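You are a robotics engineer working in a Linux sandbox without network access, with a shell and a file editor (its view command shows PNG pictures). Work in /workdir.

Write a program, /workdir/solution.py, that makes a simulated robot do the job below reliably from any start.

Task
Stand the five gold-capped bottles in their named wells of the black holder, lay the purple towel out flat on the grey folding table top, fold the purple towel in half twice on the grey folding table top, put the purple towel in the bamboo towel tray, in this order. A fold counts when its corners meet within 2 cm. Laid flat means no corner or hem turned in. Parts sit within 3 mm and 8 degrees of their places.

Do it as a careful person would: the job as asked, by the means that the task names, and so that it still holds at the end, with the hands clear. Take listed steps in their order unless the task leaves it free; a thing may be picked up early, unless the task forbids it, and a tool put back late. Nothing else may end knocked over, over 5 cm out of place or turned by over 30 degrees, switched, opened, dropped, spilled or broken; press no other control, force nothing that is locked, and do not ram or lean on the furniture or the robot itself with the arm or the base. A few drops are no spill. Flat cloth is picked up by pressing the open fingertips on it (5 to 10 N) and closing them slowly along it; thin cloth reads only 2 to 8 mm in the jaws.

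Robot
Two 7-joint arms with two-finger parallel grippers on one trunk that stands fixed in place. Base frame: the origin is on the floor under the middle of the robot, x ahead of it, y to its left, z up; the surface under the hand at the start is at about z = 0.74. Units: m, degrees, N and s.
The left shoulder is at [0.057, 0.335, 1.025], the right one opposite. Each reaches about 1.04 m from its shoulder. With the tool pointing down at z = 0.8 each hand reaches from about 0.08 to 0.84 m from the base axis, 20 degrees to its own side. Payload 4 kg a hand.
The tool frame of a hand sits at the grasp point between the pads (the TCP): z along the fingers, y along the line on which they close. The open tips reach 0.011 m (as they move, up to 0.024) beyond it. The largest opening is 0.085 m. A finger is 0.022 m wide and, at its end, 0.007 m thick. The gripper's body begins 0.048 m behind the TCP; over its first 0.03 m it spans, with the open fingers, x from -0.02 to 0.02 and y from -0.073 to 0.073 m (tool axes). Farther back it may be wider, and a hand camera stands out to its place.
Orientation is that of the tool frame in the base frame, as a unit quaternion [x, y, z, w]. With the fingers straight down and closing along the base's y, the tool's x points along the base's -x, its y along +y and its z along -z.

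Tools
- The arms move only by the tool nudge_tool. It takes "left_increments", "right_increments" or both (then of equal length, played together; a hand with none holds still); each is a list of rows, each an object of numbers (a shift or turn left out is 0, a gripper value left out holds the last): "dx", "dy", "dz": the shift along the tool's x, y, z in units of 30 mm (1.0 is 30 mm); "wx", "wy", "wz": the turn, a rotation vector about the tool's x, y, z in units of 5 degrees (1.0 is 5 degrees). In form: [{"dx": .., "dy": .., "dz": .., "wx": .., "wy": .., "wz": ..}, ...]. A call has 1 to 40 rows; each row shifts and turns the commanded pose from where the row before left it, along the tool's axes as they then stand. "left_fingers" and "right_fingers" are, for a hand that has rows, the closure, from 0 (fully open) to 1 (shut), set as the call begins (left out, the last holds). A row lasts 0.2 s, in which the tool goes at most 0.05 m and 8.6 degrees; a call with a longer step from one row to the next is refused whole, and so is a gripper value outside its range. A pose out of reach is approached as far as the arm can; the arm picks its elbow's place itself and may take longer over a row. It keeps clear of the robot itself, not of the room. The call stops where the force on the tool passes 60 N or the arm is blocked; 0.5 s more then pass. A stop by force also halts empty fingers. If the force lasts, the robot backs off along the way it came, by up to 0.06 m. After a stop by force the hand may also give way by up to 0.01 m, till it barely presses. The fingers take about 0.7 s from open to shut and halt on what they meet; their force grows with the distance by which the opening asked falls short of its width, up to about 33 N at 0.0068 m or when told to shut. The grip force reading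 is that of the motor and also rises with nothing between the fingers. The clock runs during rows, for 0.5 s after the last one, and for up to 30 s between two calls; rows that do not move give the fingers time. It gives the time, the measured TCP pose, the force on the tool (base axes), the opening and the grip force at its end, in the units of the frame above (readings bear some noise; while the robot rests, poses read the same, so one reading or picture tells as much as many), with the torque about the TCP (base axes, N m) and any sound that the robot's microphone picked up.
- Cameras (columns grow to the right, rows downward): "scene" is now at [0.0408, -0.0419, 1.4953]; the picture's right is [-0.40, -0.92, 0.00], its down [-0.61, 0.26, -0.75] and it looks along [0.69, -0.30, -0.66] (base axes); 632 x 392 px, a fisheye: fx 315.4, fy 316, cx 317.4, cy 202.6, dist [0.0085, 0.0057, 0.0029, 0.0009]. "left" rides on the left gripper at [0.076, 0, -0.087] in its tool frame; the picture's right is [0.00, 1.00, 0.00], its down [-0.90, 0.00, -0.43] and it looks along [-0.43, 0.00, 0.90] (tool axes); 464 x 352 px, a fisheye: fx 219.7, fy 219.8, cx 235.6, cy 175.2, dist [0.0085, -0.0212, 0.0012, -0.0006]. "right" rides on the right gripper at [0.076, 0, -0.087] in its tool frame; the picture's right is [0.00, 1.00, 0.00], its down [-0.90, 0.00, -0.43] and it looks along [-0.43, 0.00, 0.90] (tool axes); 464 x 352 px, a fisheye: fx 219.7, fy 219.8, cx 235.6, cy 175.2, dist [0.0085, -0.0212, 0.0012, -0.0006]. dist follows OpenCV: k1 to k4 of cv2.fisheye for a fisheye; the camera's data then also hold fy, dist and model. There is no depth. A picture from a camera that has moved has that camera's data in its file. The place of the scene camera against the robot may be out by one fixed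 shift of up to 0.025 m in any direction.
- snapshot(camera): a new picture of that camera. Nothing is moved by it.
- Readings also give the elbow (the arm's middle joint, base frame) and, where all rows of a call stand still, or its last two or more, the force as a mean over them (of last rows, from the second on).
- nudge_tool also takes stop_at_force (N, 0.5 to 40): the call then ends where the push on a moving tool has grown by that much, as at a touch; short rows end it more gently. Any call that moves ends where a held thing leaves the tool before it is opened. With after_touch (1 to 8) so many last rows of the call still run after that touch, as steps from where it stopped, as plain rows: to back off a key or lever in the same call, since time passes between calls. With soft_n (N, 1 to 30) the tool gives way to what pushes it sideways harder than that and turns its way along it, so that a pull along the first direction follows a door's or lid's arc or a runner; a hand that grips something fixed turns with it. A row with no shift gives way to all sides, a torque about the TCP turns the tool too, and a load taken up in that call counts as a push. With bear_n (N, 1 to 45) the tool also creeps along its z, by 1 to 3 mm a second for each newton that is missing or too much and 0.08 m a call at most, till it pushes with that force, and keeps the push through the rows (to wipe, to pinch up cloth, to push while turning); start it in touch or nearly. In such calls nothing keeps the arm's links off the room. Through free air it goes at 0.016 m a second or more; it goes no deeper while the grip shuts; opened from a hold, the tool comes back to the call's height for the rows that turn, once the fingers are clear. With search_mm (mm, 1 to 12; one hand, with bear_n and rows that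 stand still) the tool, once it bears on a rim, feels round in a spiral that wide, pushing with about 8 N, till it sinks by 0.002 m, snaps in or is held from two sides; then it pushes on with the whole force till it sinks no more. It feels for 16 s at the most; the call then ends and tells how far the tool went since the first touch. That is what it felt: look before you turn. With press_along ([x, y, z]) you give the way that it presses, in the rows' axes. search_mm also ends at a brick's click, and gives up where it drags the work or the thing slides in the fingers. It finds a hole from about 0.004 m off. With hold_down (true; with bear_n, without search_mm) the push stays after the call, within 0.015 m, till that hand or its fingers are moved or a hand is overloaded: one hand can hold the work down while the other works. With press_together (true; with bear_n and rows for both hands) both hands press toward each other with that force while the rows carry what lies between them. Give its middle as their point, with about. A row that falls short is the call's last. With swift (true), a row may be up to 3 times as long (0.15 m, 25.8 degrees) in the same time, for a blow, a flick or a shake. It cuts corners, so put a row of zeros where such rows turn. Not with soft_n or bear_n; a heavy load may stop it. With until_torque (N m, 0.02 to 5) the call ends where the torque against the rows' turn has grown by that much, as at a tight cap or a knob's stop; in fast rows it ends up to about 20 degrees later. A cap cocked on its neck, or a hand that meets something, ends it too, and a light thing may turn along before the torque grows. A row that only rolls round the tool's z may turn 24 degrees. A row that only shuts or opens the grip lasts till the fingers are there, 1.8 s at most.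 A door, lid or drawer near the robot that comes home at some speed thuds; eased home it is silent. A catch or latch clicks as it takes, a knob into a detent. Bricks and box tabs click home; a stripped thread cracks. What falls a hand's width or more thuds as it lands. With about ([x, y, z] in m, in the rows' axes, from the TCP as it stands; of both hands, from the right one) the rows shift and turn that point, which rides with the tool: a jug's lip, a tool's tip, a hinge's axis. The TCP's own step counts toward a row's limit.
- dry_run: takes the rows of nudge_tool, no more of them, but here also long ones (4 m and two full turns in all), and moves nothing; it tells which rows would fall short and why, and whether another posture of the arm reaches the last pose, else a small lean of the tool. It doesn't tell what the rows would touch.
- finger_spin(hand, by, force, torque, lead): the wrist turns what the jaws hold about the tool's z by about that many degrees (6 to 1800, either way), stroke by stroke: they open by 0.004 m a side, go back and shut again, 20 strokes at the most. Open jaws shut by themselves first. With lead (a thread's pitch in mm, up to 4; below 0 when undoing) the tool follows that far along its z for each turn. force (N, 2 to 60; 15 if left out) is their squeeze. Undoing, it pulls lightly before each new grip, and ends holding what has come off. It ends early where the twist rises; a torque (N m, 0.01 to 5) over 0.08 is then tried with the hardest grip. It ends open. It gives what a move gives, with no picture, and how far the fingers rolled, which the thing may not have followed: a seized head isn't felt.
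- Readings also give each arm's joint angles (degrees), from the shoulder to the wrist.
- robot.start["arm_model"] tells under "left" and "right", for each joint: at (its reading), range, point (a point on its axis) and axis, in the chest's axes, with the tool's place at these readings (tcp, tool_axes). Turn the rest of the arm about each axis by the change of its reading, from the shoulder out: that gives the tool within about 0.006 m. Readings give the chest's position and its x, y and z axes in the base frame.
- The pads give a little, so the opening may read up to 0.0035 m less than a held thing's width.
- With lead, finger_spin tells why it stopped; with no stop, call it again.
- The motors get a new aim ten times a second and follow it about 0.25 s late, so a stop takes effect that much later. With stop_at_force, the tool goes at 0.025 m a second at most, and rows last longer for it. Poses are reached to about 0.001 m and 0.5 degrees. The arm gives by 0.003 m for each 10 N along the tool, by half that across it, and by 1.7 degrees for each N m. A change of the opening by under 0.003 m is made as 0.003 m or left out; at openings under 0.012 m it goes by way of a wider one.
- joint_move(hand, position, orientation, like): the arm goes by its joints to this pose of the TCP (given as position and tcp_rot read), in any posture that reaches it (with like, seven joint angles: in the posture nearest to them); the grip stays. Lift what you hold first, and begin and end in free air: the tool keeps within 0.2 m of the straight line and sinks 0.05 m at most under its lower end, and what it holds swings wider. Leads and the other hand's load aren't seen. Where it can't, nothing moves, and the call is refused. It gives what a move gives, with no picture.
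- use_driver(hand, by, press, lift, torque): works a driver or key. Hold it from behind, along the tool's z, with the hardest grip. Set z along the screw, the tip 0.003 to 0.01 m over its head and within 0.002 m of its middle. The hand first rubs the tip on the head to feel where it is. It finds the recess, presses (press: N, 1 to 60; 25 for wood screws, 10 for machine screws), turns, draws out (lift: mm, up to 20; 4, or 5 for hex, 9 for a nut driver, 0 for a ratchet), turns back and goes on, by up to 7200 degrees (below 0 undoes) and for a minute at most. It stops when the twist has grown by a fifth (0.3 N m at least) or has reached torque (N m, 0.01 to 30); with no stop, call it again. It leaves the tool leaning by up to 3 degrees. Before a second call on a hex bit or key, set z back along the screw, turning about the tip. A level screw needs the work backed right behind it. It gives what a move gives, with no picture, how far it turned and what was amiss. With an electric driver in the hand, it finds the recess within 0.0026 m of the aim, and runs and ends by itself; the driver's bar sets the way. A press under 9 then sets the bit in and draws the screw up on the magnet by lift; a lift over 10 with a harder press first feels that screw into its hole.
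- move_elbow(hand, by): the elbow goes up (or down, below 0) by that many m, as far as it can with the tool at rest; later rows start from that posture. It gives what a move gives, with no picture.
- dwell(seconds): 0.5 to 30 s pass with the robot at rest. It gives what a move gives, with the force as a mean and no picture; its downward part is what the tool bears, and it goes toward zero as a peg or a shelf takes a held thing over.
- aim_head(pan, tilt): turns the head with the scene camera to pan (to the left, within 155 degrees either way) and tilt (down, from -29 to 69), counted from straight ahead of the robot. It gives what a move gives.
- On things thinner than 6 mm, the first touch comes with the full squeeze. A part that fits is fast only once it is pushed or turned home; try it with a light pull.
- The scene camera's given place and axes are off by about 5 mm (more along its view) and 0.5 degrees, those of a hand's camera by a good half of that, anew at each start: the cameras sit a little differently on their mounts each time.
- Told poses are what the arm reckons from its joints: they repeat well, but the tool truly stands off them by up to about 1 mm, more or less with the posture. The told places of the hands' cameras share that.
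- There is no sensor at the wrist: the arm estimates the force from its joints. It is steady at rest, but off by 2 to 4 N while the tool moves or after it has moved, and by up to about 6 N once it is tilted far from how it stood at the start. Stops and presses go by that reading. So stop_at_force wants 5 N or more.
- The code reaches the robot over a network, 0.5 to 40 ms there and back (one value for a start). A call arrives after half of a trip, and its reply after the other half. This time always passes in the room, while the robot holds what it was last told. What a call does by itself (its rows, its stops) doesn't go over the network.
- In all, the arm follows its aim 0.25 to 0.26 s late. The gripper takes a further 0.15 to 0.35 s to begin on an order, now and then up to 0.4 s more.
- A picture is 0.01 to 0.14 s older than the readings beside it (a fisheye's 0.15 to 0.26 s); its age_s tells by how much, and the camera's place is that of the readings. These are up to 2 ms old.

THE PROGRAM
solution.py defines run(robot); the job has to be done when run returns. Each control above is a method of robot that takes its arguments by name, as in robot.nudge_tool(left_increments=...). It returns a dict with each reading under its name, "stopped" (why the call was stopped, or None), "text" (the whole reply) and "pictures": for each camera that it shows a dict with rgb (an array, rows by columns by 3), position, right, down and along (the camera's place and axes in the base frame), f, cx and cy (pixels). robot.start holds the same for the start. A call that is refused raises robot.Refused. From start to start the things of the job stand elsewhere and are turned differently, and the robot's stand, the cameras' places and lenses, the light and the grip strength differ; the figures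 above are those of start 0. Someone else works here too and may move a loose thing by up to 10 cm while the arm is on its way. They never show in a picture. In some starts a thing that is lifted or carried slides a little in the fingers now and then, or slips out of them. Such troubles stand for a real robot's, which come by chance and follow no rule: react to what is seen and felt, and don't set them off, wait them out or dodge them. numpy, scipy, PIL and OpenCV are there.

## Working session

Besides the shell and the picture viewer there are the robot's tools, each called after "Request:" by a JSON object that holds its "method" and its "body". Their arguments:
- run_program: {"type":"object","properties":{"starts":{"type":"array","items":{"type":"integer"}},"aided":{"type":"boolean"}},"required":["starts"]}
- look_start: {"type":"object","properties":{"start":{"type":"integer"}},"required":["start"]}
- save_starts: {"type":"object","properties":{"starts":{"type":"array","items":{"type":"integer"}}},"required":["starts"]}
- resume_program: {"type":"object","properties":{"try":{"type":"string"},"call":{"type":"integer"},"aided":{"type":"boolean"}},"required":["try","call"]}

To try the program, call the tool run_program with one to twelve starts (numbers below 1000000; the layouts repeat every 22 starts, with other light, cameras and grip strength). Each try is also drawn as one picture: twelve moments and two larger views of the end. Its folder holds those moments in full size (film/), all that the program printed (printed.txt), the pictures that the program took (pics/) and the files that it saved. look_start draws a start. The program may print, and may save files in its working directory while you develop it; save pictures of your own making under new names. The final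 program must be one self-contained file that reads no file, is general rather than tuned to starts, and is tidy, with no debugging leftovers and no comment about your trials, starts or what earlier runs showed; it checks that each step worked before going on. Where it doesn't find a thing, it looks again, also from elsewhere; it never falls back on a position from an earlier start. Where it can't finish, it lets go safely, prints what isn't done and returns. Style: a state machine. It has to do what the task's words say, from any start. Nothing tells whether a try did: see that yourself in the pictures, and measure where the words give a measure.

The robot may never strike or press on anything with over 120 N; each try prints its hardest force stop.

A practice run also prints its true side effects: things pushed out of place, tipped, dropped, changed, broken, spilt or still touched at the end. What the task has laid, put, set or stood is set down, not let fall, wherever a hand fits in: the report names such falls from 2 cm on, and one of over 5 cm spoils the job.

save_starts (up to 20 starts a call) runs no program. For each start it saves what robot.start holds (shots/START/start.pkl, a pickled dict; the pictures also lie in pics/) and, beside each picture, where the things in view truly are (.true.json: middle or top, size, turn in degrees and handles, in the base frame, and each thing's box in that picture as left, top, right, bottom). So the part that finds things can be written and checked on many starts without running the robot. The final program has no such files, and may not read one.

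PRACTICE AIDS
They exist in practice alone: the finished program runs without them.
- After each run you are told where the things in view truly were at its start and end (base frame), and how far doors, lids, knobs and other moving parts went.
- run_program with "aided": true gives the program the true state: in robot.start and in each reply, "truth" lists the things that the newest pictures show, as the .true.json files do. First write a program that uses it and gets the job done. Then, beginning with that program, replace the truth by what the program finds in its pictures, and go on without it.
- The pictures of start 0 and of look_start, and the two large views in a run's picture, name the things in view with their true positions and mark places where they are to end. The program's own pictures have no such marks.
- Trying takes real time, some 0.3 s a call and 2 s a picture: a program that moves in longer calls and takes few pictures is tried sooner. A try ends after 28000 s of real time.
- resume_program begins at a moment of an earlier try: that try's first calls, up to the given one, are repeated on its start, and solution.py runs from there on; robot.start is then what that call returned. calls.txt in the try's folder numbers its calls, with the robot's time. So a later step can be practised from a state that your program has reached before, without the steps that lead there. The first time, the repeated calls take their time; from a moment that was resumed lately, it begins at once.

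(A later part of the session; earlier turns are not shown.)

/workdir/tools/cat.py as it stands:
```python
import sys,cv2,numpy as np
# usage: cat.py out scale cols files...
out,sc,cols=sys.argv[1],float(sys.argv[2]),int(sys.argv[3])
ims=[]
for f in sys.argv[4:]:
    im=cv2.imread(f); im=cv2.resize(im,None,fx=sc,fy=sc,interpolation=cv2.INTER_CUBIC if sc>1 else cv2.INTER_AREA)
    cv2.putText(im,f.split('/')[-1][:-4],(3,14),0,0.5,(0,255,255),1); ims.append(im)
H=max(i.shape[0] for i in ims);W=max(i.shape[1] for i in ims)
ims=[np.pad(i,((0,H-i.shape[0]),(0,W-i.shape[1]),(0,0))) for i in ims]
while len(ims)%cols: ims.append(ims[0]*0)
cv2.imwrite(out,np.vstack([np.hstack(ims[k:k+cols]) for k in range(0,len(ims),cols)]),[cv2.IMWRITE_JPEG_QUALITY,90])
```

```bash
cd /workdir && cat > lib0.py <<'E'
import numpy as np, cv2, json, pickle, time
from scipy.spatial.transform import Rotation as Rot
LOG=open('log.txt','a')
def log(*a):
    print(*[np.round(x,4).tolist() if isinstance(x,(np.ndarray,float)) else x for x in a],file=LOG,flush=True)
A=lambda *a: np.array(a,float)
Z=A(0,0,1)
def down(yaw=0.0, lean=0.0, toward=0.0):
    """tool down turned by yaw; fingers lean by `lean` toward base heading `toward`"""
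    t=np.radians(toward); ax=A(np.sin(t),-np.cos(t),0)
    return Rot.from_rotvec(ax*np.radians(lean))*Rot.from_euler('z',yaw,degrees=True)*Rot.from_quat([0,1,0,0])
def ext(w): return float(np.interp(w,[0,.008,.017,.025,.034,.042,.0512,.0685,.0853],[.0237,.0242,.0242,.0239,.023,.0222,.0208,.0168,.0107]))
def clo(w): return float(np.clip(1-w/0.0853,0,1))
H=('left','right')
class Bot:
    def __init__(s,robot):
        s.r=robot; s.last=robot.start; s.n=0; s.truth=robot.start.get('truth'); s.t0=time.time()
        s.cmd={h:s.meas(h) for h in H}
    def meas(s,h):
        return np.array(s.last[h+'_position'],float),Rot.from_quat(s.last[h+'_tcp_rot'])
    def sync(s,*hs):
        for h in hs or H: s.cmd[h]=s.meas(h)
    def path(s,h,wps,n):
        p,R=s.cmd[h]; out=[]
        for (p1,R1),k in zip(wps,n):
            rv=(R.inv()*R1).as_rotvec()
            out+=[(p+(np.array(p1)-p)*i/k,R*Rot.from_rotvec(rv*i/k)) for i in range(1,k+1)]
            p,R=out[-1]
        return out
    def rows(s,h,poses):
        p,R=s.cmd[h]; out=[]
        for pn,Rn in poses:
            d=R.inv().apply(pn-p)/0.03; w=np.degrees((R.inv()*Rn).as_rotvec())/5
            out.append(dict(zip(('dx','dy','dz','wx','wy','wz'),map(float,[*d,*w]))))
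            p,R=pn,Rn
        return out
    def move(s,step=0.045,astep=8,fingers={},hold=0,**kw):
        W={}
        for h in H:
            if h in kw:
                w=kw.pop(h); W[h]=w if isinstance(w,list) else [w]
        n=None
        for h,w in W.items():
            p,R=s.cmd[h]; k=[]
            for i,(p1,R1) in enumerate(w):
                if R1 is None: R1=R; w[i]=(p1,R)
                k.append(max(1,int(np.ceil(max(np.linalg.norm(np.array(p1)-p)/step,np.degrees((R.inv()*R1).magnitude())/astep)))));p,R=np.array(p1),R1
            n=k if n is None else np.maximum(n,k)
        P={h:s.path(h,w,n) for h,w in W.items()}
        for h in P: P[h]+=[P[h][-1]]*hold
        N=len(next(iter(P.values())))
        for i in range(0,N,40):
            a={h+'_increments':s.rows(h,p[i:i+40]) for h,p in P.items()}
            for h,f in fingers.items(): a[h+'_fingers']=f
            s.last=s.r.nudge_tool(**a,**kw); s.n+=1
            for h,p in P.items(): s.cmd[h]=p[i:i+40][-1]
            if s.last['stopped']:
                if 'stop_at_force' not in kw: log('STOP',s.last['stopped'])
                s.sync(*P); break
        for h in P:
            e=np.linalg.norm(s.meas(h)[0]-s.cmd[h][0])
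            if e>0.006: log('  off',h,e,s.cmd[h][0],s.meas(h)[0],s.last[h+'_joint angles'],[l for l in s.last['text'].split('\n') if 'short' in l])
        return s.last
    def grip(s,fingers,n=1,**kw):
        a={}
        for h,f in fingers.items(): a[h+'_increments']=[{'dx':0}]*n; a[h+'_fingers']=f
        s.last=s.r.nudge_tool(**a,**kw); s.n+=1
        if s.last['stopped']: log('STOP',s.last['stopped'])
        return s.last
    def rel(s,step=0.045,**kw):
        s.move(step=step,**{k:((s.cmd[k][0]+v,None) if k in H else v) for k,v in kw.items()})
    def snap(s,cam,name=None):
        r=s.r.snapshot(camera=cam); s.n+=1
        p=r['pictures'][cam]; s.truth=r.get('truth')
        name=name or f'p{s.n:03d}_{cam}'
        pickle.dump({'pic':p,'truth':r.get('truth'),'r':{k:v for k,v in s.last.items() if k not in('pictures','truth')}},open(name+'.pkl','wb'))
        cv2.imwrite(name+'.png',p['rgb'][...,::-1])
        return p
    def head(s,pan,tilt):
        s.last=s.r.aim_head(pan=float(pan),tilt=float(tilt)); s.n+=1
    def thing(s,name):
        for t in s.truth or []:
            if t['name']==name: return t
    def towel(s,tag=''):
        t=s.thing('purple towel')
        log(tag,'towel',{k:v for k,v in t.items() if k not in('name','corners','box')} if t else None)
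        return np.array(t['own_corners']) if t else None
    def show(s,h,tag=''):
        l=s.last
        log(f'[{s.n} t={l["t"]} real={time.time()-s.t0:.0f}]',tag,h,l[h+'_position'],'F',l[h+'_force'],'w',l[h+'_grip_width'],l[h+'_grip_force'],'q',[round(x) for x in l[h+'_joint angles']])
E
cat > solution.py <<'E'
import sys
sys.path.insert(0,'/workdir')
from lib0 import *
def run(robot):
    b=Bot(robot); h='right'
    c=b.towel('start'); T=A(*b.thing('grey folding table top')['top'])
    k=c[3]; d=A(1,0.0,0)
    b.head(-15,52)
    w=0.045
    g=k+d*0.012; g[2]=0.74+ext(w)
    R=down(-90)
    b.move(right=(g+Z*0.08,R),fingers={h:clo(w)}); b.show(h,'above'); b.snap(h)
    b.move(right=(g+Z*0.004,R)); b.show(h,'near'); 
    b.grip({h:clo(w)},4,bear_n=7); b.show(h,'bear'); b.snap(h)
    b.grip({h:1},5,bear_n=7); b.show(h,'shut'); b.snap(h); b.towel()
    b.rel(right=Z*0.04,step=0.01); b.show(h,'lift'); b.snap(h); b.towel(); b.sync(h)
    b.move(right=[(g+Z*0.2,R),(T+A(-0.05,-0.0,0.46),R)],left=[(b.cmd['left'][0],None),(T+A(-0.05,0.4,0.25),None)],step=0.03,hold=5); b.show(h,'hang')
    b.snap('scene'); b.towel(); b.snap('left')
    b.move(right=[(T+A(0.1,0,0.44),R),(T+A(0.1,0,0.36),R),(T+A(-0.22,0,0.04),R)],step=0.02); b.show(h,'laid')
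    b.snap('scene'); b.towel()
    b.grip({h:0.4}); b.rel(right=Z*0.25); b.snap(h); b.towel(); b.show(h,'end')
E
```

```text
(no output)
```

Request:
{"method": "run_program", "body": {"starts": [0,1,3], "aided": true}}

```text
start 0: the program ran to its end; ended at 22 s after 18 calls; force stops 0; side effects: none; picture: runs/006_start0/film.png
truly, at the start (base frame, m): green cuticle gel bottle middle [0.389, 0.255, 0.777], turned 135.0 degrees; blue primer bottle middle [0.462, 0.245, 0.777], turned -123.0 degrees; pink base coat bottle middle [0.586, 0.257, 0.777], turned -14.0 degrees; red color coat bottle middle [0.543, 0.318, 0.777], turned -161.0 degrees; white top coat bottle middle [0.536, 0.249, 0.777], turned 65.0 degrees; purple towel middle [0.775, -0.05, 0.759], its own corners [[0.893, 0.004, 0.744], [0.793, -0.062, 0.743], [0.802, -0.173, 0.743], [0.641, -0.014, 0.743]], 31% lying open; grey folding table top top [0.62, -0.27, 0.74], turned -90.0 degrees; towel tray top [0.48, 0.07, 0.745], turned -90.0 degrees; black bottle holder middle [0.67, 0.202, 0.751], turned -90.0 degrees; bamboo towel tray middle [0.48, 0.07, 0.751], turned -90.0 degrees
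truly, at the end (base frame, m): green cuticle gel bottle middle [0.389, 0.255, 0.777], turned 135.0 degrees; blue primer bottle middle [0.462, 0.245, 0.777], turned -123.0 degrees; pink base coat bottle middle [0.586, 0.257, 0.777], turned -14.0 degrees; red color coat bottle middle [0.543, 0.318, 0.777], turned -161.0 degrees; white top coat bottle middle [0.536, 0.249, 0.777], turned 65.0 degrees; purple towel middle [0.581, -0.254, 0.761], its own corners [[0.46, -0.222, 0.743], [0.644, -0.274, 0.743], [0.52, -0.242, 0.743], [0.498, -0.235, 0.755]], 26% lying open; grey folding table top top [0.62, -0.27, 0.74], turned -90.0 degrees; towel tray top [0.48, 0.07, 0.745], turned -90.0 degrees; bamboo towel tray middle [0.48, 0.07, 0.751], turned -90.0 degrees; black bottle holder middle [0.67, 0.202, 0.751], turned -90.0 degrees

start 1: the program ran to its end; ended at 20 s after 18 calls; force stops 0; side effects: none; picture: runs/006_start1/film.png
truly, at the start (base frame, m): green cuticle gel bottle middle [0.287, 0.285, 0.777], turned -86.0 degrees; blue primer bottle middle [0.49, 0.338, 0.777], turned -85.0 degrees; pink base coat bottle middle [0.445, 0.285, 0.777], turned -168.0 degrees; red color coat bottle middle [0.286, 0.363, 0.777], turned -22.0 degrees; white top coat bottle middle [0.358, 0.314, 0.777], turned -100.0 degrees; purple towel middle [0.679, -0.047, 0.761], its own corners [[0.786, 0.02, 0.748], [0.692, -0.059, 0.742], [0.728, -0.168, 0.748], [0.552, -0.027, 0.743]], 28% lying open; grey folding table top top [0.52, -0.22, 0.74], turned -90.0 degrees; towel tray top [0.38, 0.12, 0.745], turned -90.0 degrees; black bottle holder middle [0.57, 0.252, 0.751], turned -90.0 degrees; bamboo towel tray middle [0.38, 0.12, 0.751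], turned -90.0 degrees
truly, at the end (base frame, m): green cuticle gel bottle middle [0.287, 0.285, 0.777], turned -86.0 degrees; blue primer bottle middle [0.49, 0.338, 0.777], turned -85.0 degrees; pink base coat bottle middle [0.445, 0.285, 0.777], turned -168.0 degrees; red color coat bottle middle [0.286, 0.363, 0.777], turned -22.0 degrees; white top coat bottle middle [0.358, 0.314, 0.777], turned -100.0 degrees; purple towel middle [0.601, -0.216, 0.76], its own corners [[0.51, -0.221, 0.747], [0.627, -0.192, 0.743], [0.536, -0.202, 0.743], [0.523, -0.26, 0.76]], 25% lying open; grey folding table top top [0.52, -0.22, 0.74], turned -90.0 degrees; towel tray top [0.38, 0.12, 0.745], turned -90.0 degrees; bamboo towel tray middle [0.38, 0.12, 0.751], turned -90.0 degrees; black bottle holder middle [0.57, 0.252, 0.751], turned -90.0 degrees

start 3: the program ran to its end; ended at 20 s after 18 calls; force stops 0; side effects: none; picture: runs/006_start3/film.png
truly, at the start (base frame, m): green cuticle gel bottle middle [0.373, 0.314, 0.777], turned 148.0 degrees; blue primer bottle middle [0.364, 0.382, 0.777], turned 65.0 degrees; pink base coat bottle middle [0.278, 0.293, 0.777], turned 41.0 degrees; red color coat bottle middle [0.449, 0.365, 0.777], turned -127.0 degrees; white top coat bottle middle [0.44, 0.301, 0.777], turned 90.0 degrees; purple towel middle [0.679, -0.016, 0.759], its own corners [[0.794, 0.042, 0.746], [0.696, -0.035, 0.742], [0.686, -0.174, 0.743], [0.546, -0.016, 0.743]], 34% lying open; grey folding table top top [0.52, -0.22, 0.74], turned -90.0 degrees; towel tray top [0.38, 0.12, 0.745], turned -90.0 degrees; black bottle holder middle [0.57, 0.252, 0.751], turned -90.0 degrees; bamboo towel tray middle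 [0.38, 0.12, 0.751], turned -90.0 degrees
truly, at the end (base frame, m): green cuticle gel bottle middle [0.373, 0.314, 0.777], turned 148.0 degrees; blue primer bottle middle [0.364, 0.382, 0.777], turned 65.0 degrees; pink base coat bottle middle [0.278, 0.293, 0.777], turned 41.0 degrees; red color coat bottle middle [0.449, 0.365, 0.777], turned -127.0 degrees; white top coat bottle middle [0.44, 0.301, 0.777], turned 90.0 degrees; purple towel middle [0.601, -0.217, 0.761], its own corners [[0.486, -0.163, 0.747], [0.66, -0.254, 0.747], [0.536, -0.189, 0.743], [0.518, -0.17, 0.759]], 26% lying open; grey folding table top top [0.52, -0.22, 0.74], turned -90.0 degrees; towel tray top [0.38, 0.12, 0.745], turned -90.0 degrees; bamboo towel tray middle [0.38, 0.12, 0.751], turned -90.0 degrees; black bottle holder middle [0.57, 0.252, 0.751], turned -90.0 degrees
```

```bash
cd /workdir; for d in $(ls -d runs/* | tail -3); do echo $d; cat $d/log.txt | cut -c1-300; done; ls -l --time-style=full-iso runs/*/solution.py | tail -3
```

```text
runs/006_start0
start towel {'centre': [0.775, -0.05, 0.759], 'top_z': 0.804, 'own_corners': [[0.893, 0.004, 0.744], [0.793, -0.062, 0.743], [0.802, -0.173, 0.743], [0.641, -0.014, 0.743]], 'lies_open': 0.31}
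[2 t=4.8 real=6] above right [0.6539, -0.0141, 0.8436] F [0.5, 2.1, 0.1] w 0.0451 0.1 q [22, 62, -19, 42, 17, 77, 55]
[4 t=6.0 real=10] near right [0.653, -0.0144, 0.7665] F [1.1, 1.2, -0.1] w 0.0451 0.8 q [22, 67, -18, 47, 18, 68, 54]
[5 t=7.3 real=17] bear right [0.6544, -0.0143, 0.7644] F [0.5, 1.6, 6.4] w 0.0456 0.9 q [22, 67, -18, 47, 18, 67, 54]
[7 t=11.0 real=32] shut right [0.6552, -0.0141, 0.7674] F [2.8, 1.3, 7.1] w 0.0036 33.1 q [22, 67, -18, 48, 18, 67, 54]
 towel {'centre': [0.773, -0.05, 0.759], 'top_z': 0.804, 'own_corners': [[0.895, 0.009, 0.746], [0.793, -0.062, 0.743], [0.802, -0.173, 0.743], [0.654, -0.014, 0.746]], 'lies_open': 0.31}
[9 t=13.4 real=39] lift right [0.6522, -0.0142, 0.8012] F [-0.1, 0.4, 0.1] w 0.0036 33.1 q [22, 64, -18, 46, 17, 72, 54]
 towel {'centre': [0.772, -0.05, 0.76], 'top_z': 0.803, 'own_corners': [[0.895, 0.011, 0.747], [0.793, -0.062, 0.743], [0.802, -0.173, 0.743], [0.651, -0.014, 0.78]], 'lies_open': 0.31}
[11 t=18.5 real=56] hang right [0.5702, -0.2684, 1.2021] F [-1.0, 2.0, -0.2] w 0.0036 32.6 q [1, 34, -20, 31, 13, 116, 78]
 towel {'centre': [0.562, -0.275, 0.96], 'top_z': 1.189, 'own_corners': [[0.448, -0.247, 0.92], [0.616, -0.284, 0.749], [0.484, -0.251, 0.913], [0.569, -0.268, 1.181]], 'lies_open': 0.16}
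  off right 0.4584 [0.4, -0.27, 0.78] [0.5885, -0.2683, 1.1979] [6.6, 36.9, -0.3, 25.4, 0.6, 117.4, 83.1] ['right hand out of reach, approached as far as the arm can: row 2 (row 2: joint 6 at its end (1 is at the shoulder); short by 0.02 m and 0.0 degrees)']
[14 t=20.0 real=65] laid right [0.5885, -0.2683, 1.1979] F [-2.4, 0.8, 0.3] w 0.0036 33.0 q [7, 37, 0, 25, 1, 117, 83]
 towel {'centre': [0.589, -0.278, 0.956], 'top_z': 1.185, 'own_corners': [[0.476, -0.224, 0.912], [0.652, -0.288, 0.747], [0.53, -0.256, 0.902], [0.587, -0.268, 1.177]], 'lies_open': 0.17}
  off right 0.2536 [0.4, -0.27, 1.03] [0.5876, -0.2685, 1.2006] [6.6, 37.0, -0.4, 24.6, 0.6, 118.1, 83.2] ['right hand out of reach, approached as far as the arm can: row 1 (row 1: joint 6 at its end (1 is at the shoulder); short by 0.039 m and 0.0 degrees)']
 towel {'centre': [0.581, -0.254, 0.761], 'top_z': 0.81, 'own_corners': [[0.46, -0.222, 0.743], [0.644, -0.274, 0.743], [0.52, -0.242, 0.743], [0.498, -0.235, 0.755]], 'lies_open': 0.26}
[18 t=22.3 real=76] end right [0.5876, -0.2685, 1.2006] F [-1.5, 1.1, 1.3] w 0.0512 0.1 q [7, 37, 0, 25, 1, 118, 83]
runs/006_start1
start towel {'centre': [0.679, -0.047, 0.761], 'top_z': 0.8, 'own_corners': [[0.786, 0.02, 0.748], [0.692, -0.059, 0.742], [0.728, -0.168, 0.748], [0.552, -0.027, 0.743]], 'lies_open': 0.28}
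[2 t=4.2 real=5] above right [0.5641, -0.0271, 0.841] F [1.4, -0.6, 1.0] w 0.0451 0.1 q [33, 48, 4, 71, -4, 61, 62]
[4 t=5.2 real=9] near right [0.5652, -0.0271, 0.7658] F [0.8, -0.3, 3.0] w 0.0451 0.9 q [33, 54, 3, 74, -3, 52, 62]
[5 t=6.5 real=16] bear right [0.5647, -0.0271, 0.7651] F [1.7, -0.6, 6.6] w 0.0455 1.7 q [33, 54, 3, 74, -3, 51, 62]
[7 t=8.7 real=25] shut right [0.566, -0.0272, 0.7675] F [2.6, 0.4, 8.1] w 0.0038 26.2 q [33, 54, 4, 74, -3, 51, 61]
 towel {'centre': [0.677, -0.048, 0.761], 'top_z': 0.803, 'own_corners': [[0.786, 0.02, 0.748], [0.692, -0.059, 0.742], [0.728, -0.169, 0.748], [0.565, -0.022, 0.748]], 'lies_open': 0.29}
[9 t=10.3 real=30] lift right [0.5643, -0.0274, 0.8048] F [0.1, -0.4, 0.1] w 0.0038 25.6 q [32, 51, 3, 73, -3, 56, 61]
 towel {'centre': [0.676, -0.048, 0.763], 'top_z': 0.802, 'own_corners': [[0.786, 0.02, 0.748], [0.692, -0.059, 0.742], [0.728, -0.169, 0.748], [0.563, -0.022, 0.785]], 'lies_open': 0.29}
[11 t=15.2 real=47] hang right [0.4712, -0.2179, 1.2012] F [-0.5, -0.3, 1.7] w 0.0038 25.9 q [18, 17, 5, 58, -1, 105, 76]
 towel {'centre': [0.466, -0.215, 0.967], 'top_z': 1.194, 'own_corners': [[0.358, -0.207, 0.925], [0.516, -0.214, 0.755], [0.398, -0.2, 0.909], [0.471, -0.213, 1.182]], 'lies_open': 0.16}
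  off right 0.5026 [0.3, -0.22, 0.78] [0.6016, -0.2177, 1.182] [11.9, 41.1, 0.8, 20.5, -0.3, 118.4, 78.4] ['right hand out of reach, approached as far as the arm can: row 8 (row 8: joint 6 at its end (1 is at the shoulder); short by 0.02 m and 0.0 degrees)']
[14 t=17.5 real=59] laid right [0.6016, -0.2177, 1.182] F [0.9, -1.2, 1.4] w 0.0038 25.3 q [12, 41, 1, 20, 0, 118, 78]
 towel {'centre': [0.605, -0.212, 0.948], 'top_z': 1.175, 'own_corners': [[0.499, -0.215, 0.902], [0.646, -0.207, 0.743], [0.535, -0.195, 0.889], [0.601, -0.212, 1.162]], 'lies_open': 0.18}
  off right 0.3379 [0.3, -0.22, 1.03] [0.6003, -0.2176, 1.1849] [12.0, 40.8, 0.8, 20.4, -0.2, 118.6, 78.8] ['right hand out of reach, approached as far as the arm can: row 1 (row 1: joint 6 at its end (1 is at the shoulder); short by 0.039 m and 0.0 degrees)']
 towel {'centre': [0.601, -0.216, 0.76], 'top_z': 0.807, 'own_corners': [[0.51, -0.221, 0.747], [0.627, -0.192, 0.743], [0.536, -0.202, 0.743], [0.523, -0.26, 0.76]], 'lies_open': 0.25}
[18 t=20.0 real=72] end right [0.6003, -0.2176, 1.1849] F [0.3, -0.7, 2.0] w 0.0511 0.1 q [12, 41, 1, 20, 0, 119, 79]
runs/006_start3
start towel {'centre': [0.679, -0.016, 0.759], 'top_z': 0.802, 'own_corners': [[0.794, 0.042, 0.746], [0.696, -0.035, 0.742], [0.686, -0.174, 0.743], [0.546, -0.016, 0.743]], 'lies_open': 0.34}
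[2 t=4.1 real=5] above right [0.5583, -0.0162, 0.8416] F [0.2, 0.4, -0.5] w 0.0452 0.0 q [26, 49, -13, 70, 12, 62, 50]
[4 t=5.1 real=9] near right [0.5581, -0.0158, 0.7663] F [1.7, 1.1, 3.6] w 0.0456 1.2 q [26, 55, -12, 73, 13, 53, 49]
[5 t=6.5 real=16] bear right [0.5585, -0.0157, 0.766] F [1.0, 1.0, 5.9] w 0.0456 0.5 q [26, 55, -12, 74, 13, 52, 49]
[7 t=8.7 real=24] shut right [0.5615, -0.0153, 0.7683] F [3.3, 2.0, 8.2] w 0.0044 30.0 q [26, 55, -12, 74, 13, 52, 48]
 towel {'centre': [0.675, -0.016, 0.758], 'top_z': 0.801, 'own_corners': [[0.793, 0.041, 0.746], [0.696, -0.035, 0.742], [0.673, -0.175, 0.743], [0.561, -0.012, 0.749]], 'lies_open': 0.36}
[9 t=10.3 real=29] lift right [0.5584, -0.0163, 0.8026] F [0.8, -0.1, -2.7] w 0.004 29.4 q [26, 52, -13, 72, 12, 57, 49]
 towel {'centre': [0.672, -0.017, 0.759], 'top_z': 0.801, 'own_corners': [[0.794, 0.046, 0.748], [0.696, -0.035, 0.742], [0.672, -0.175, 0.743], [0.557, -0.013, 0.784]], 'lies_open': 0.35}
[11 t=15.2 real=47] hang right [0.4715, -0.2191, 1.2007] F [-0.1, 1.4, -0.1] w 0.004 30.1 q [6, 18, -16, 57, 5, 106, 71]
 towel {'centre': [0.462, -0.225, 0.967], 'top_z': 1.189, 'own_corners': [[0.358, -0.15, 0.917], [0.506, -0.257, 0.755], [0.393, -0.182, 0.93], [0.47, -0.216, 1.182]], 'lies_open': 0.15}
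  off right 0.5021 [0.3, -0.22, 0.78] [0.6019, -0.2187, 1.1812] [10.9, 41.2, -3.1, 20.5, 2.4, 118.4, 78.1] ['right hand out of reach, approached as far as the arm can: row 8 (row 8: joint 6 at its end (1 is at the shoulder); short by 0.02 m and 0.0 degrees)']
[14 t=17.6 real=58] laid right [0.6019, -0.2187, 1.1812] F [0.4, 0.7, -0.3] w 0.004 30.0 q [11, 41, -3, 20, 2, 118, 78]
 towel {'centre': [0.6, -0.222, 0.947], 'top_z': 1.17, 'own_corners': [[0.507, -0.131, 0.894], [0.662, -0.255, 0.743], [0.539, -0.177, 0.908], [0.601, -0.215, 1.163]], 'lies_open': 0.16}
  off right 0.338 [0.3, -0.22, 1.03] [0.6004, -0.2193, 1.185] [11.0, 40.6, -3.1, 21.0, 2.6, 118.1, 78.0] ['right hand out of reach, approached as far as the arm can: row 1 (row 1: joint 6 at its end (1 is at the shoulder); short by 0.039 m and 0.0 degrees)']
 towel {'centre': [0.601, -0.217, 0.761], 'top_z': 0.806, 'own_corners': [[0.486, -0.163, 0.747], [0.66, -0.254, 0.747], [0.536, -0.189, 0.743], [0.518, -0.17, 0.759]], 'lies_open': 0.26}
[18 t=19.8 real=69] end right [0.6004, -0.2193, 1.185] F [0.5, 2.5, 0.3] w 0.0516 0.0 q [11, 41, -3, 21, 3, 118, 78]
-rw-r--r-- 1 agent agent 1048 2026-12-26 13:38:43.414270594 +0000 runs/006_start0/solution.py
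-rw-r--r-- 1 agent agent 1048 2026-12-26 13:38:46.432803333 +0000 runs/006_start1/solution.py
-rw-r--r-- 1 agent agent 1048 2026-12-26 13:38:53.881411441 +0000 runs/006_start3/solution.py
```

```bash
cd /workdir && ls runs/006_start0/*.png; python3 tools/cat.py v/a.jpg 1.0 3 runs/006_start0/p003_right.png runs/006_start0/p008_right.png runs/006_start0/p010_right.png runs/006_start0/p012_scene.png runs/006_start1/p012_scene.png runs/006_start3/p012_scene.png runs/006_start[013]/p013_left.png
```

```text
runs/006_start0/film.png
runs/006_start0/p003_right.png
runs/006_start0/p006_right.png
runs/006_start0/p008_right.png
runs/006_start0/p010_right.png
runs/006_start0/p012_scene.png
runs/006_start0/p013_left.png
runs/006_start0/p015_scene.png
runs/006_start0/p018_right.png
```

View /workdir/v/a.jpg

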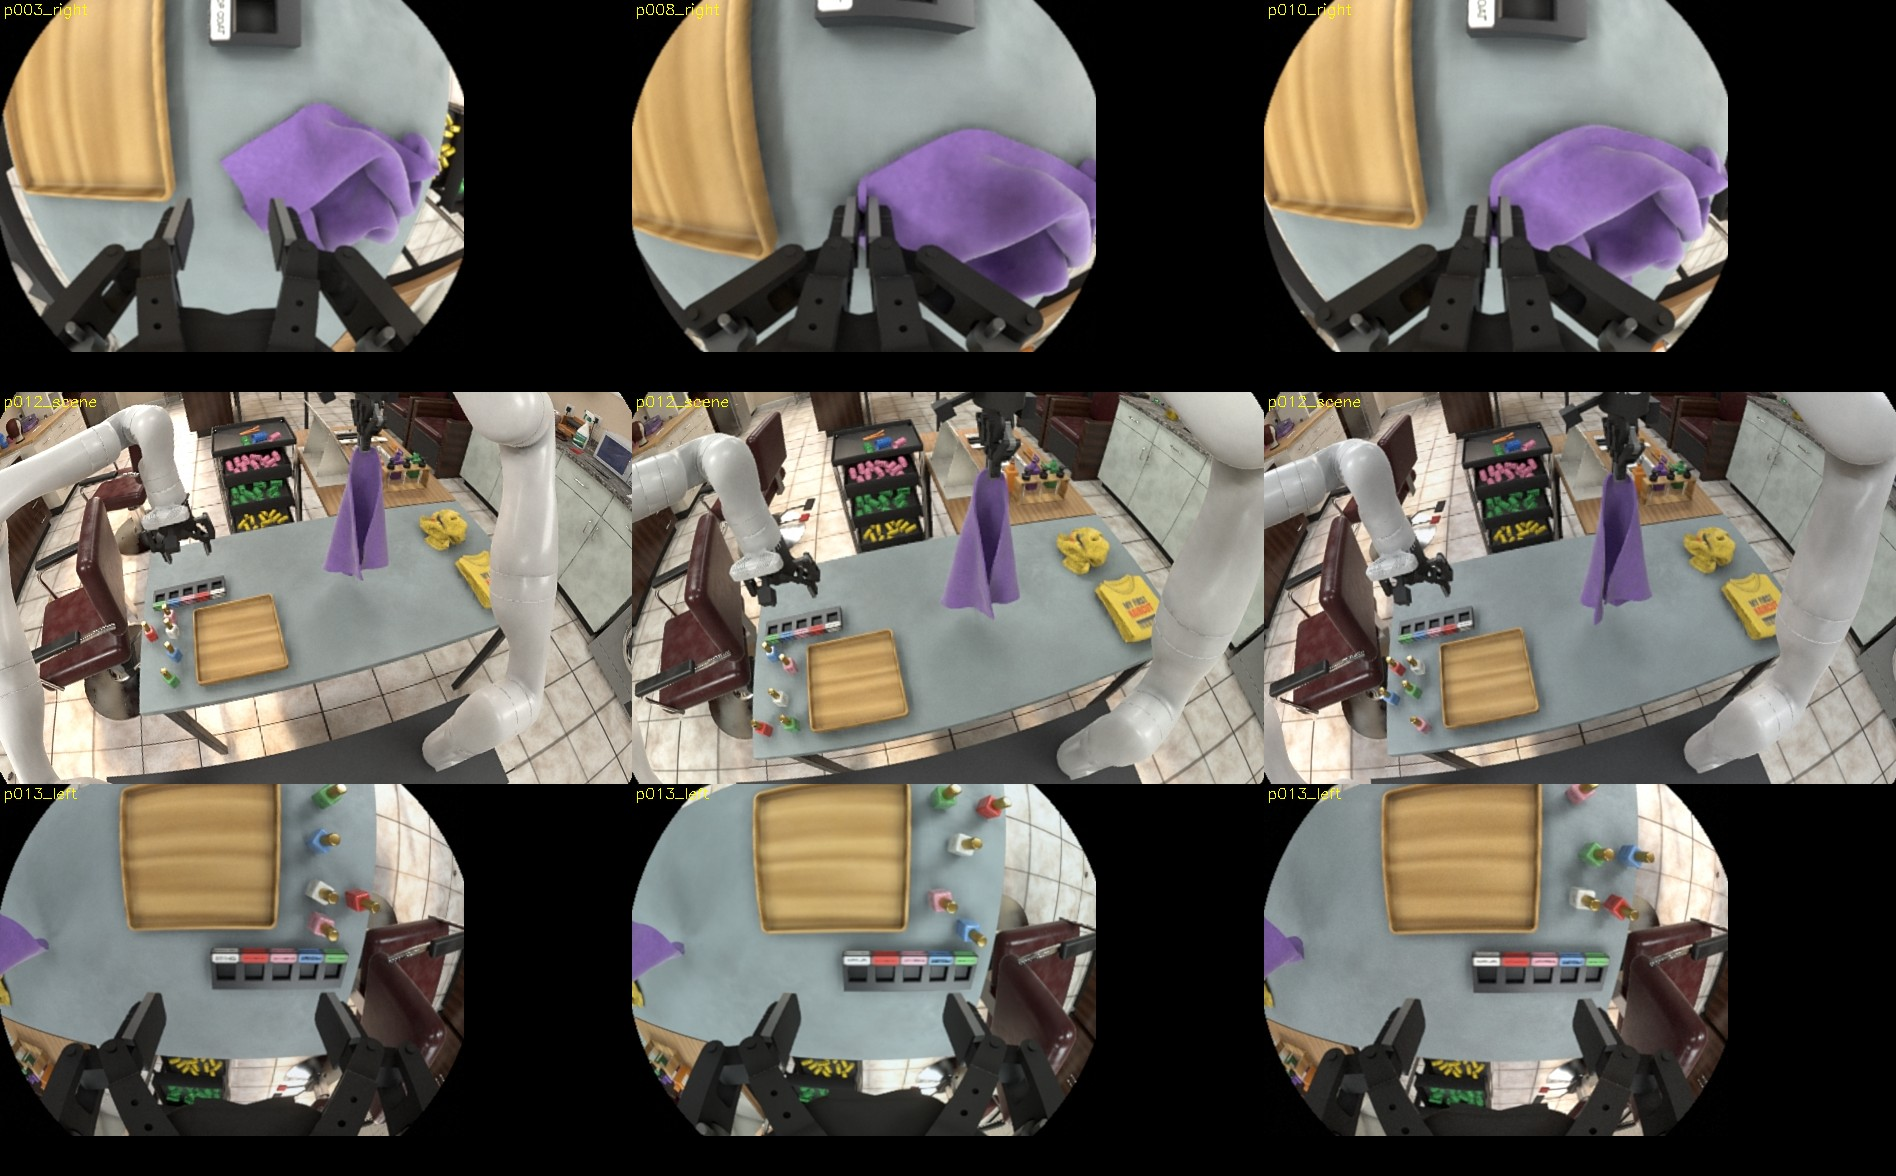

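```bash
cd /workdir && cat > lib1.py <<'E'
import numpy as np, cv2, json, pickle, time, os, re
from scipy.spatial.transform import Rotation as Rot
LOG=open('log.txt','a')
def rnd(x):
    if isinstance(x,(np.ndarray,float,np.floating)): return np.round(x,4).tolist()
    return x
def log(*a): print(*map(rnd,a),file=LOG,flush=True)
m=re.search(r'start(\d+)',os.getcwd()); START=int(m.group(1)) if m else 0
A=lambda *a: np.array(a,float)
Z=A(0,0,1); TZ=0.74
H=('left','right'); SIDE={'left':1,'right':-1}
SH={'left':A(0.057,0.335,1.025),'right':A(0.057,-0.335,1.025)}
DOWN=Rot.from_quat([0,1,0,0])
def hd(a): return A(np.cos(np.radians(a)),np.sin(np.radians(a)))
def ang(v): return float(np.degrees(np.arctan2(v[1],v[0])))
def unit(v): return v/np.linalg.norm(v)
def P(xy,z,yaw,lean=(0,0)): return A(xy[0],xy[1],z,yaw,lean[0],lean[1])
def rot(q): return Rot.from_rotvec([q[5],-q[4],0],degrees=True)*Rot.from_euler('z',q[3],degrees=True)*DOWN
def unrot(p,R,near):
    z=R.apply(Z); a=np.degrees(np.arccos(np.clip(-z[2],-1,1))); l=z[:2]/max(1e-9,np.linalg.norm(z[:2]))*a
    y=(Rot.from_rotvec([l[1],-l[0],0],degrees=True).inv()*R*DOWN.inv()).as_rotvec(degrees=True)[2]
    return A(*p,near+(y-near+180)%360-180,*l)
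def ext(w): return float(np.interp(w,[0,.008,.017,.025,.034,.042,.0512,.0685,.0853],[.0237,.0242,.0242,.0239,.023,.0222,.0208,.0168,.0107]))
def clo(w): return float(np.clip(1-w/0.0853,0,1))
def tipdrop(q,w):
    R=rot(q); return max(-R.apply([sx*0.011,sy*(w/2+0.004),ext(w)])[2] for sx in(-1,1) for sy in(-1,1))
def tip(xy,z,yaw,lean=(0,0),w=0.0):
    """pose whose fingertip middle is at xy,z"""
    q=P(xy,z,yaw,lean); q[:3]-=rot(q).apply([0,0,ext(w)]); return q
def reach(h,q):
    z=rot(q).apply(Z); W=q[:3]-0.3095*z; v=W-SH[h]; d=np.linalg.norm(v)
    if d>0.734: return d,180
    a=np.arccos((0.3143**2+d*d-0.4208**2)/(2*0.3143*d)); up=unit(Z-v*(v[2]/d/d))
    fore=v/d*np.cos(a)-up*np.sin(a)
    return d,np.degrees(np.arccos(fore@z))
def easy(h,q):
    q=q.copy(); u=unit((q[:3]-SH[h])[:2])
    for i in range(60):
        d,b=reach(h,q)
        if d<0.705 and b<102: break
        q[4:]+=u*1.5
    return q
class Bot:
    def __init__(s,robot,yaws=(0,0)):
        s.r=robot; s.last=robot.start; s.n=0; s.truth=robot.start.get('truth'); s.t0=time.time()
        s.cmd={h:A(0,0,0,y,0,0) for h,y in zip(H,yaws)}
        for h in H:
            j=s.last[h+'_joint angles']
            if yaws==(0,0): s.cmd[h][3]=SIDE[h]*(150-j[6])
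        s.sync()
    def meas(s,h):
        return unrot(np.array(s.last[h+'_position'],float),Rot.from_quat(s.last[h+'_tcp_rot']),s.cmd[h][3])
    def sync(s,*hs):
        for h in hs or H: s.cmd[h]=s.meas(h)
    def rows(s,q,poses):
        out=[]
        for n in poses:
            R=rot(q); d=R.inv().apply(n[:3]-q[:3])/0.03; w=(R.inv()*rot(n)).as_rotvec(degrees=True)/5
            out.append(dict(zip(('dx','dy','dz','wx','wy','wz'),map(float,[*d,*w])))); q=n
        return out
    def move(s,step=0.045,astep=8,fingers={},hold=0,auto=False,**kw):
        W={}
        for h in H:
            if h in kw:
                w=kw.pop(h); W[h]=[s.cmd[h]]+(w if isinstance(w,list) else [w])
        n=np.max([[max(1,np.ceil(max(np.linalg.norm((b-a)[:3])/step,(abs((b-a)[3])+np.linalg.norm((b-a)[4:]))/astep))) for a,b in zip(w,w[1:])] for w in W.values()],0).astype(int)
        Q={h:[a+(b-a)*i/k for a,b,k in zip(w,w[1:],n) for i in range(1,k+1)]+[w[-1]]*hold for h,w in W.items()}
        N=len(next(iter(Q.values())))
        for i in range(0,N,40):
            a={h+'_increments':s.rows(s.cmd[h],p[i:i+40]) for h,p in Q.items()}
            for h,f in fingers.items(): a[h+'_fingers']=f
            s.last=s.r.nudge_tool(**a,**kw); s.n+=1
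            for h,p in Q.items(): s.cmd[h]=p[i:i+40][-1].copy()
            short=[l for l in s.last['text'].split('\n') if 'short' in l]
            if s.last['stopped'] or short:
                if 'stop_at_force' not in kw or short: log('STOP',s.last['stopped'],short)
                s.sync(*Q); break
        for h in Q:
            e=np.linalg.norm((s.meas(h)-s.cmd[h])[:3])
            if e>0.008: log('  off',h,e,s.cmd[h],s.meas(h),s.last[h+'_joint angles'])
        return s.last
    def grip(s,fingers,n=1,**kw):
        a={}
        for h,f in fingers.items(): a[h+'_increments']=[{'dx':0}]*n; a[h+'_fingers']=f
        s.last=s.r.nudge_tool(**a,**kw); s.n+=1
        if s.last['stopped']: log('STOP',s.last['stopped'])
        return s.last
    def rel(s,**kw):
        s.move(**{k:(s.cmd[k]+np.pad(v,(0,6-len(v))) if k in H else v) for k,v in kw.items()})
    def snap(s,cam,name=None):
        r=s.r.snapshot(camera=cam); s.n+=1
        p=r['pictures'][cam]; s.truth=r.get('truth')
        name=f'p{s.n:03d}_{name or cam}'
        pickle.dump({'pic':p,'truth':r.get('truth'),'r':{k:v for k,v in s.last.items() if k not in('pictures','truth')}},open(name+'.pkl','wb'))
        cv2.imwrite(name+'.png',p['rgb'][...,::-1])
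        return p
    def head(s,pan,tilt):
        s.last=s.r.aim_head(pan=float(pan),tilt=float(tilt)); s.n+=1
    def thing(s,name):
        for t in s.truth or []:
            if t['name']==name: return t
    def towel(s,tag='',o=A(0,0,0)):
        t=s.thing('purple towel')
        if not t: log(tag,'no towel'); return
        c=np.array(t['own_corners'])
        log(f'[{s.n}]',tag,'towel',np.round((c-o)*1000).astype(int).tolist(),'top',t['top_z'],'open',t['lies_open'],{k:v for k,v in t.items() if k not in('name','corners','box','own_corners','centre','top_z','lies_open')} or '')
        return c
    def show(s,h,tag=''):
        l=s.last
        log(f'[{s.n} t={l["t"]} real={time.time()-s.t0:.0f}]',tag,h,l[h+'_position'],'F',l[h+'_force'],'w',l[h+'_grip_width'],l[h+'_grip_force'],'q',[round(x) for x in l[h+'_joint angles']])
    def pinch(s,G,w=0.045,f=7,above=0.06,lift=0.02,z=TZ):
        """G: hand -> (xy,yaw,lean)"""
        Q={}
        for h,(xy,yaw,lean) in G.items():
            q=tip(xy,z,yaw,lean,w); q[2]=z+tipdrop(q,w)+0.006; Q[h]=q
        up=A(0,0,1,0,0,0)
        s.move(**{h:[q+up*max(above,s.cmd[h][2]-q[2]-0.1),q+up*above*0.5,q] for h,q in Q.items()},fingers={h:clo(w) for h in G})
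        s.grip({h:clo(w) for h in G},4,bear_n=f)
        s.grip({h:1 for h in G},4,bear_n=f)
        s.rel(**{h:Z*lift for h in G},step=0.01,hold=1); s.sync(*G)
        log(f'[{s.n}] pinch',{h:s.last[h+'_grip_width'] for h in G})
E
cat > cam.py <<'E'
import numpy as np, cv2
def project(pic,X):
    d=np.asarray(X,float)-pic['position']
    x,y,z=d@pic['right'],d@pic['down'],d@pic['along']
    r=np.hypot(x,y); t=np.arctan2(r,z); k=pic['dist']; t2=t*t
    s=t*(1+t2*(k[0]+t2*(k[1]+t2*(k[2]+t2*k[3]))))/np.maximum(r,1e-9)
    return np.stack([pic['cx']+pic['f']*x*s,pic['cy']+pic['fy']*y*s],-1)
def ortho(pic,c,half,z=0.743,res=0.001):
    """top view: up is +x, left is +y"""
    n=int(2*half/res); a=half-(np.arange(n)+.5)*res
    X=np.stack(np.broadcast_arrays(c[0]+a[:,None],c[1]+a[None,:],z),-1)
    uv=project(pic,X).astype(np.float32)
    return cv2.remap(pic['rgb'],uv[...,0],uv[...,1],cv2.INTER_CUBIC)
E
cat > tools/top.py <<'E'
import sys,pickle,cv2,numpy as np
sys.path.insert(0,'/workdir')
from cam import *
# top.py out half res cols files...
out,half,res,cols=sys.argv[1],float(sys.argv[2]),float(sys.argv[3]),int(sys.argv[4])
ims=[]
for f in sys.argv[5:]:
    d=pickle.load(open(f,'rb')); pic=d['pic']
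    t=[t for t in d['truth'] or [] if t['name']=='purple towel']
    if t: c=np.array(t[0]['centre'])
    else: c=np.array([0.55,-0.25,0.74])
    im=ortho(pic,c,half,res=res)[...,::-1].copy()
    if t:
        for i,k in enumerate(t[0]['own_corners']):
            k=np.array(k); p=pic['position']; k=p+(k-p)*(0.743-p[2])/(k[2]-p[2])
            uv=(int((half-(k[1]-c[1]))/res),int((half-(k[0]-c[0]))/res))
            cv2.circle(im,uv,2,(0,255,0),-1); cv2.putText(im,str(i),(uv[0]+3,uv[1]-3),0,0.4,(0,255,255),1)
    cv2.putText(im,f.split('start')[-1][:-4],(3,14),0,0.5,(0,0,255),1); ims.append(im)
while len(ims)%cols: ims.append(ims[0]*0)
cv2.imwrite(out,np.vstack([np.hstack(ims[k:k+cols]) for k in range(0,len(ims),cols)]),[cv2.IMWRITE_JPEG_QUALITY,90])
E
cat > solution.py <<'E'
import sys
sys.path.insert(0,'/workdir')
from lib1 import *
def run(robot):
    b=Bot(robot); h='right'
    T=A(*b.thing('grey folding table top')['top']); c=b.towel('start',T)
    b.head(ang(T[:2]),52)
    b.pinch({h:(c[3][:2]+A(0.012,0),-90,(0,0))})
    V={1:(-90,0),3:(-135,0),17:(-180,0),20:(-225,0),0:(-45,0),19:(0,0)}[START]
    a=T[:2]+A(0.0,0.14)
    b.move(right=[easy(h,P(b.cmd[h][:2]+A(0,-0.05),1.0,-90)),easy(h,P(a,1.23,V[0]))],step=0.03,hold=5); b.show(h,'hang')
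    b.snap('scene'); b.towel('hang',T)
    e=a+A(0,-0.42)
    b.move(right=[easy(h,P(a+A(0,-0.05),1.17,V[0])),P(e,0.78,V[0])],step=0.02); b.show(h,'laid')
    b.grip({h:0.4}); b.rel(right=Z*0.08)
    b.move(right=easy(h,P(T[:2]+A(0.07,-0.08),1.0,-20)),fingers={h:0})
    b.snap(h,'laid'); b.towel('laid',T); b.show(h,'end')
E
```

```text
(no output)
```

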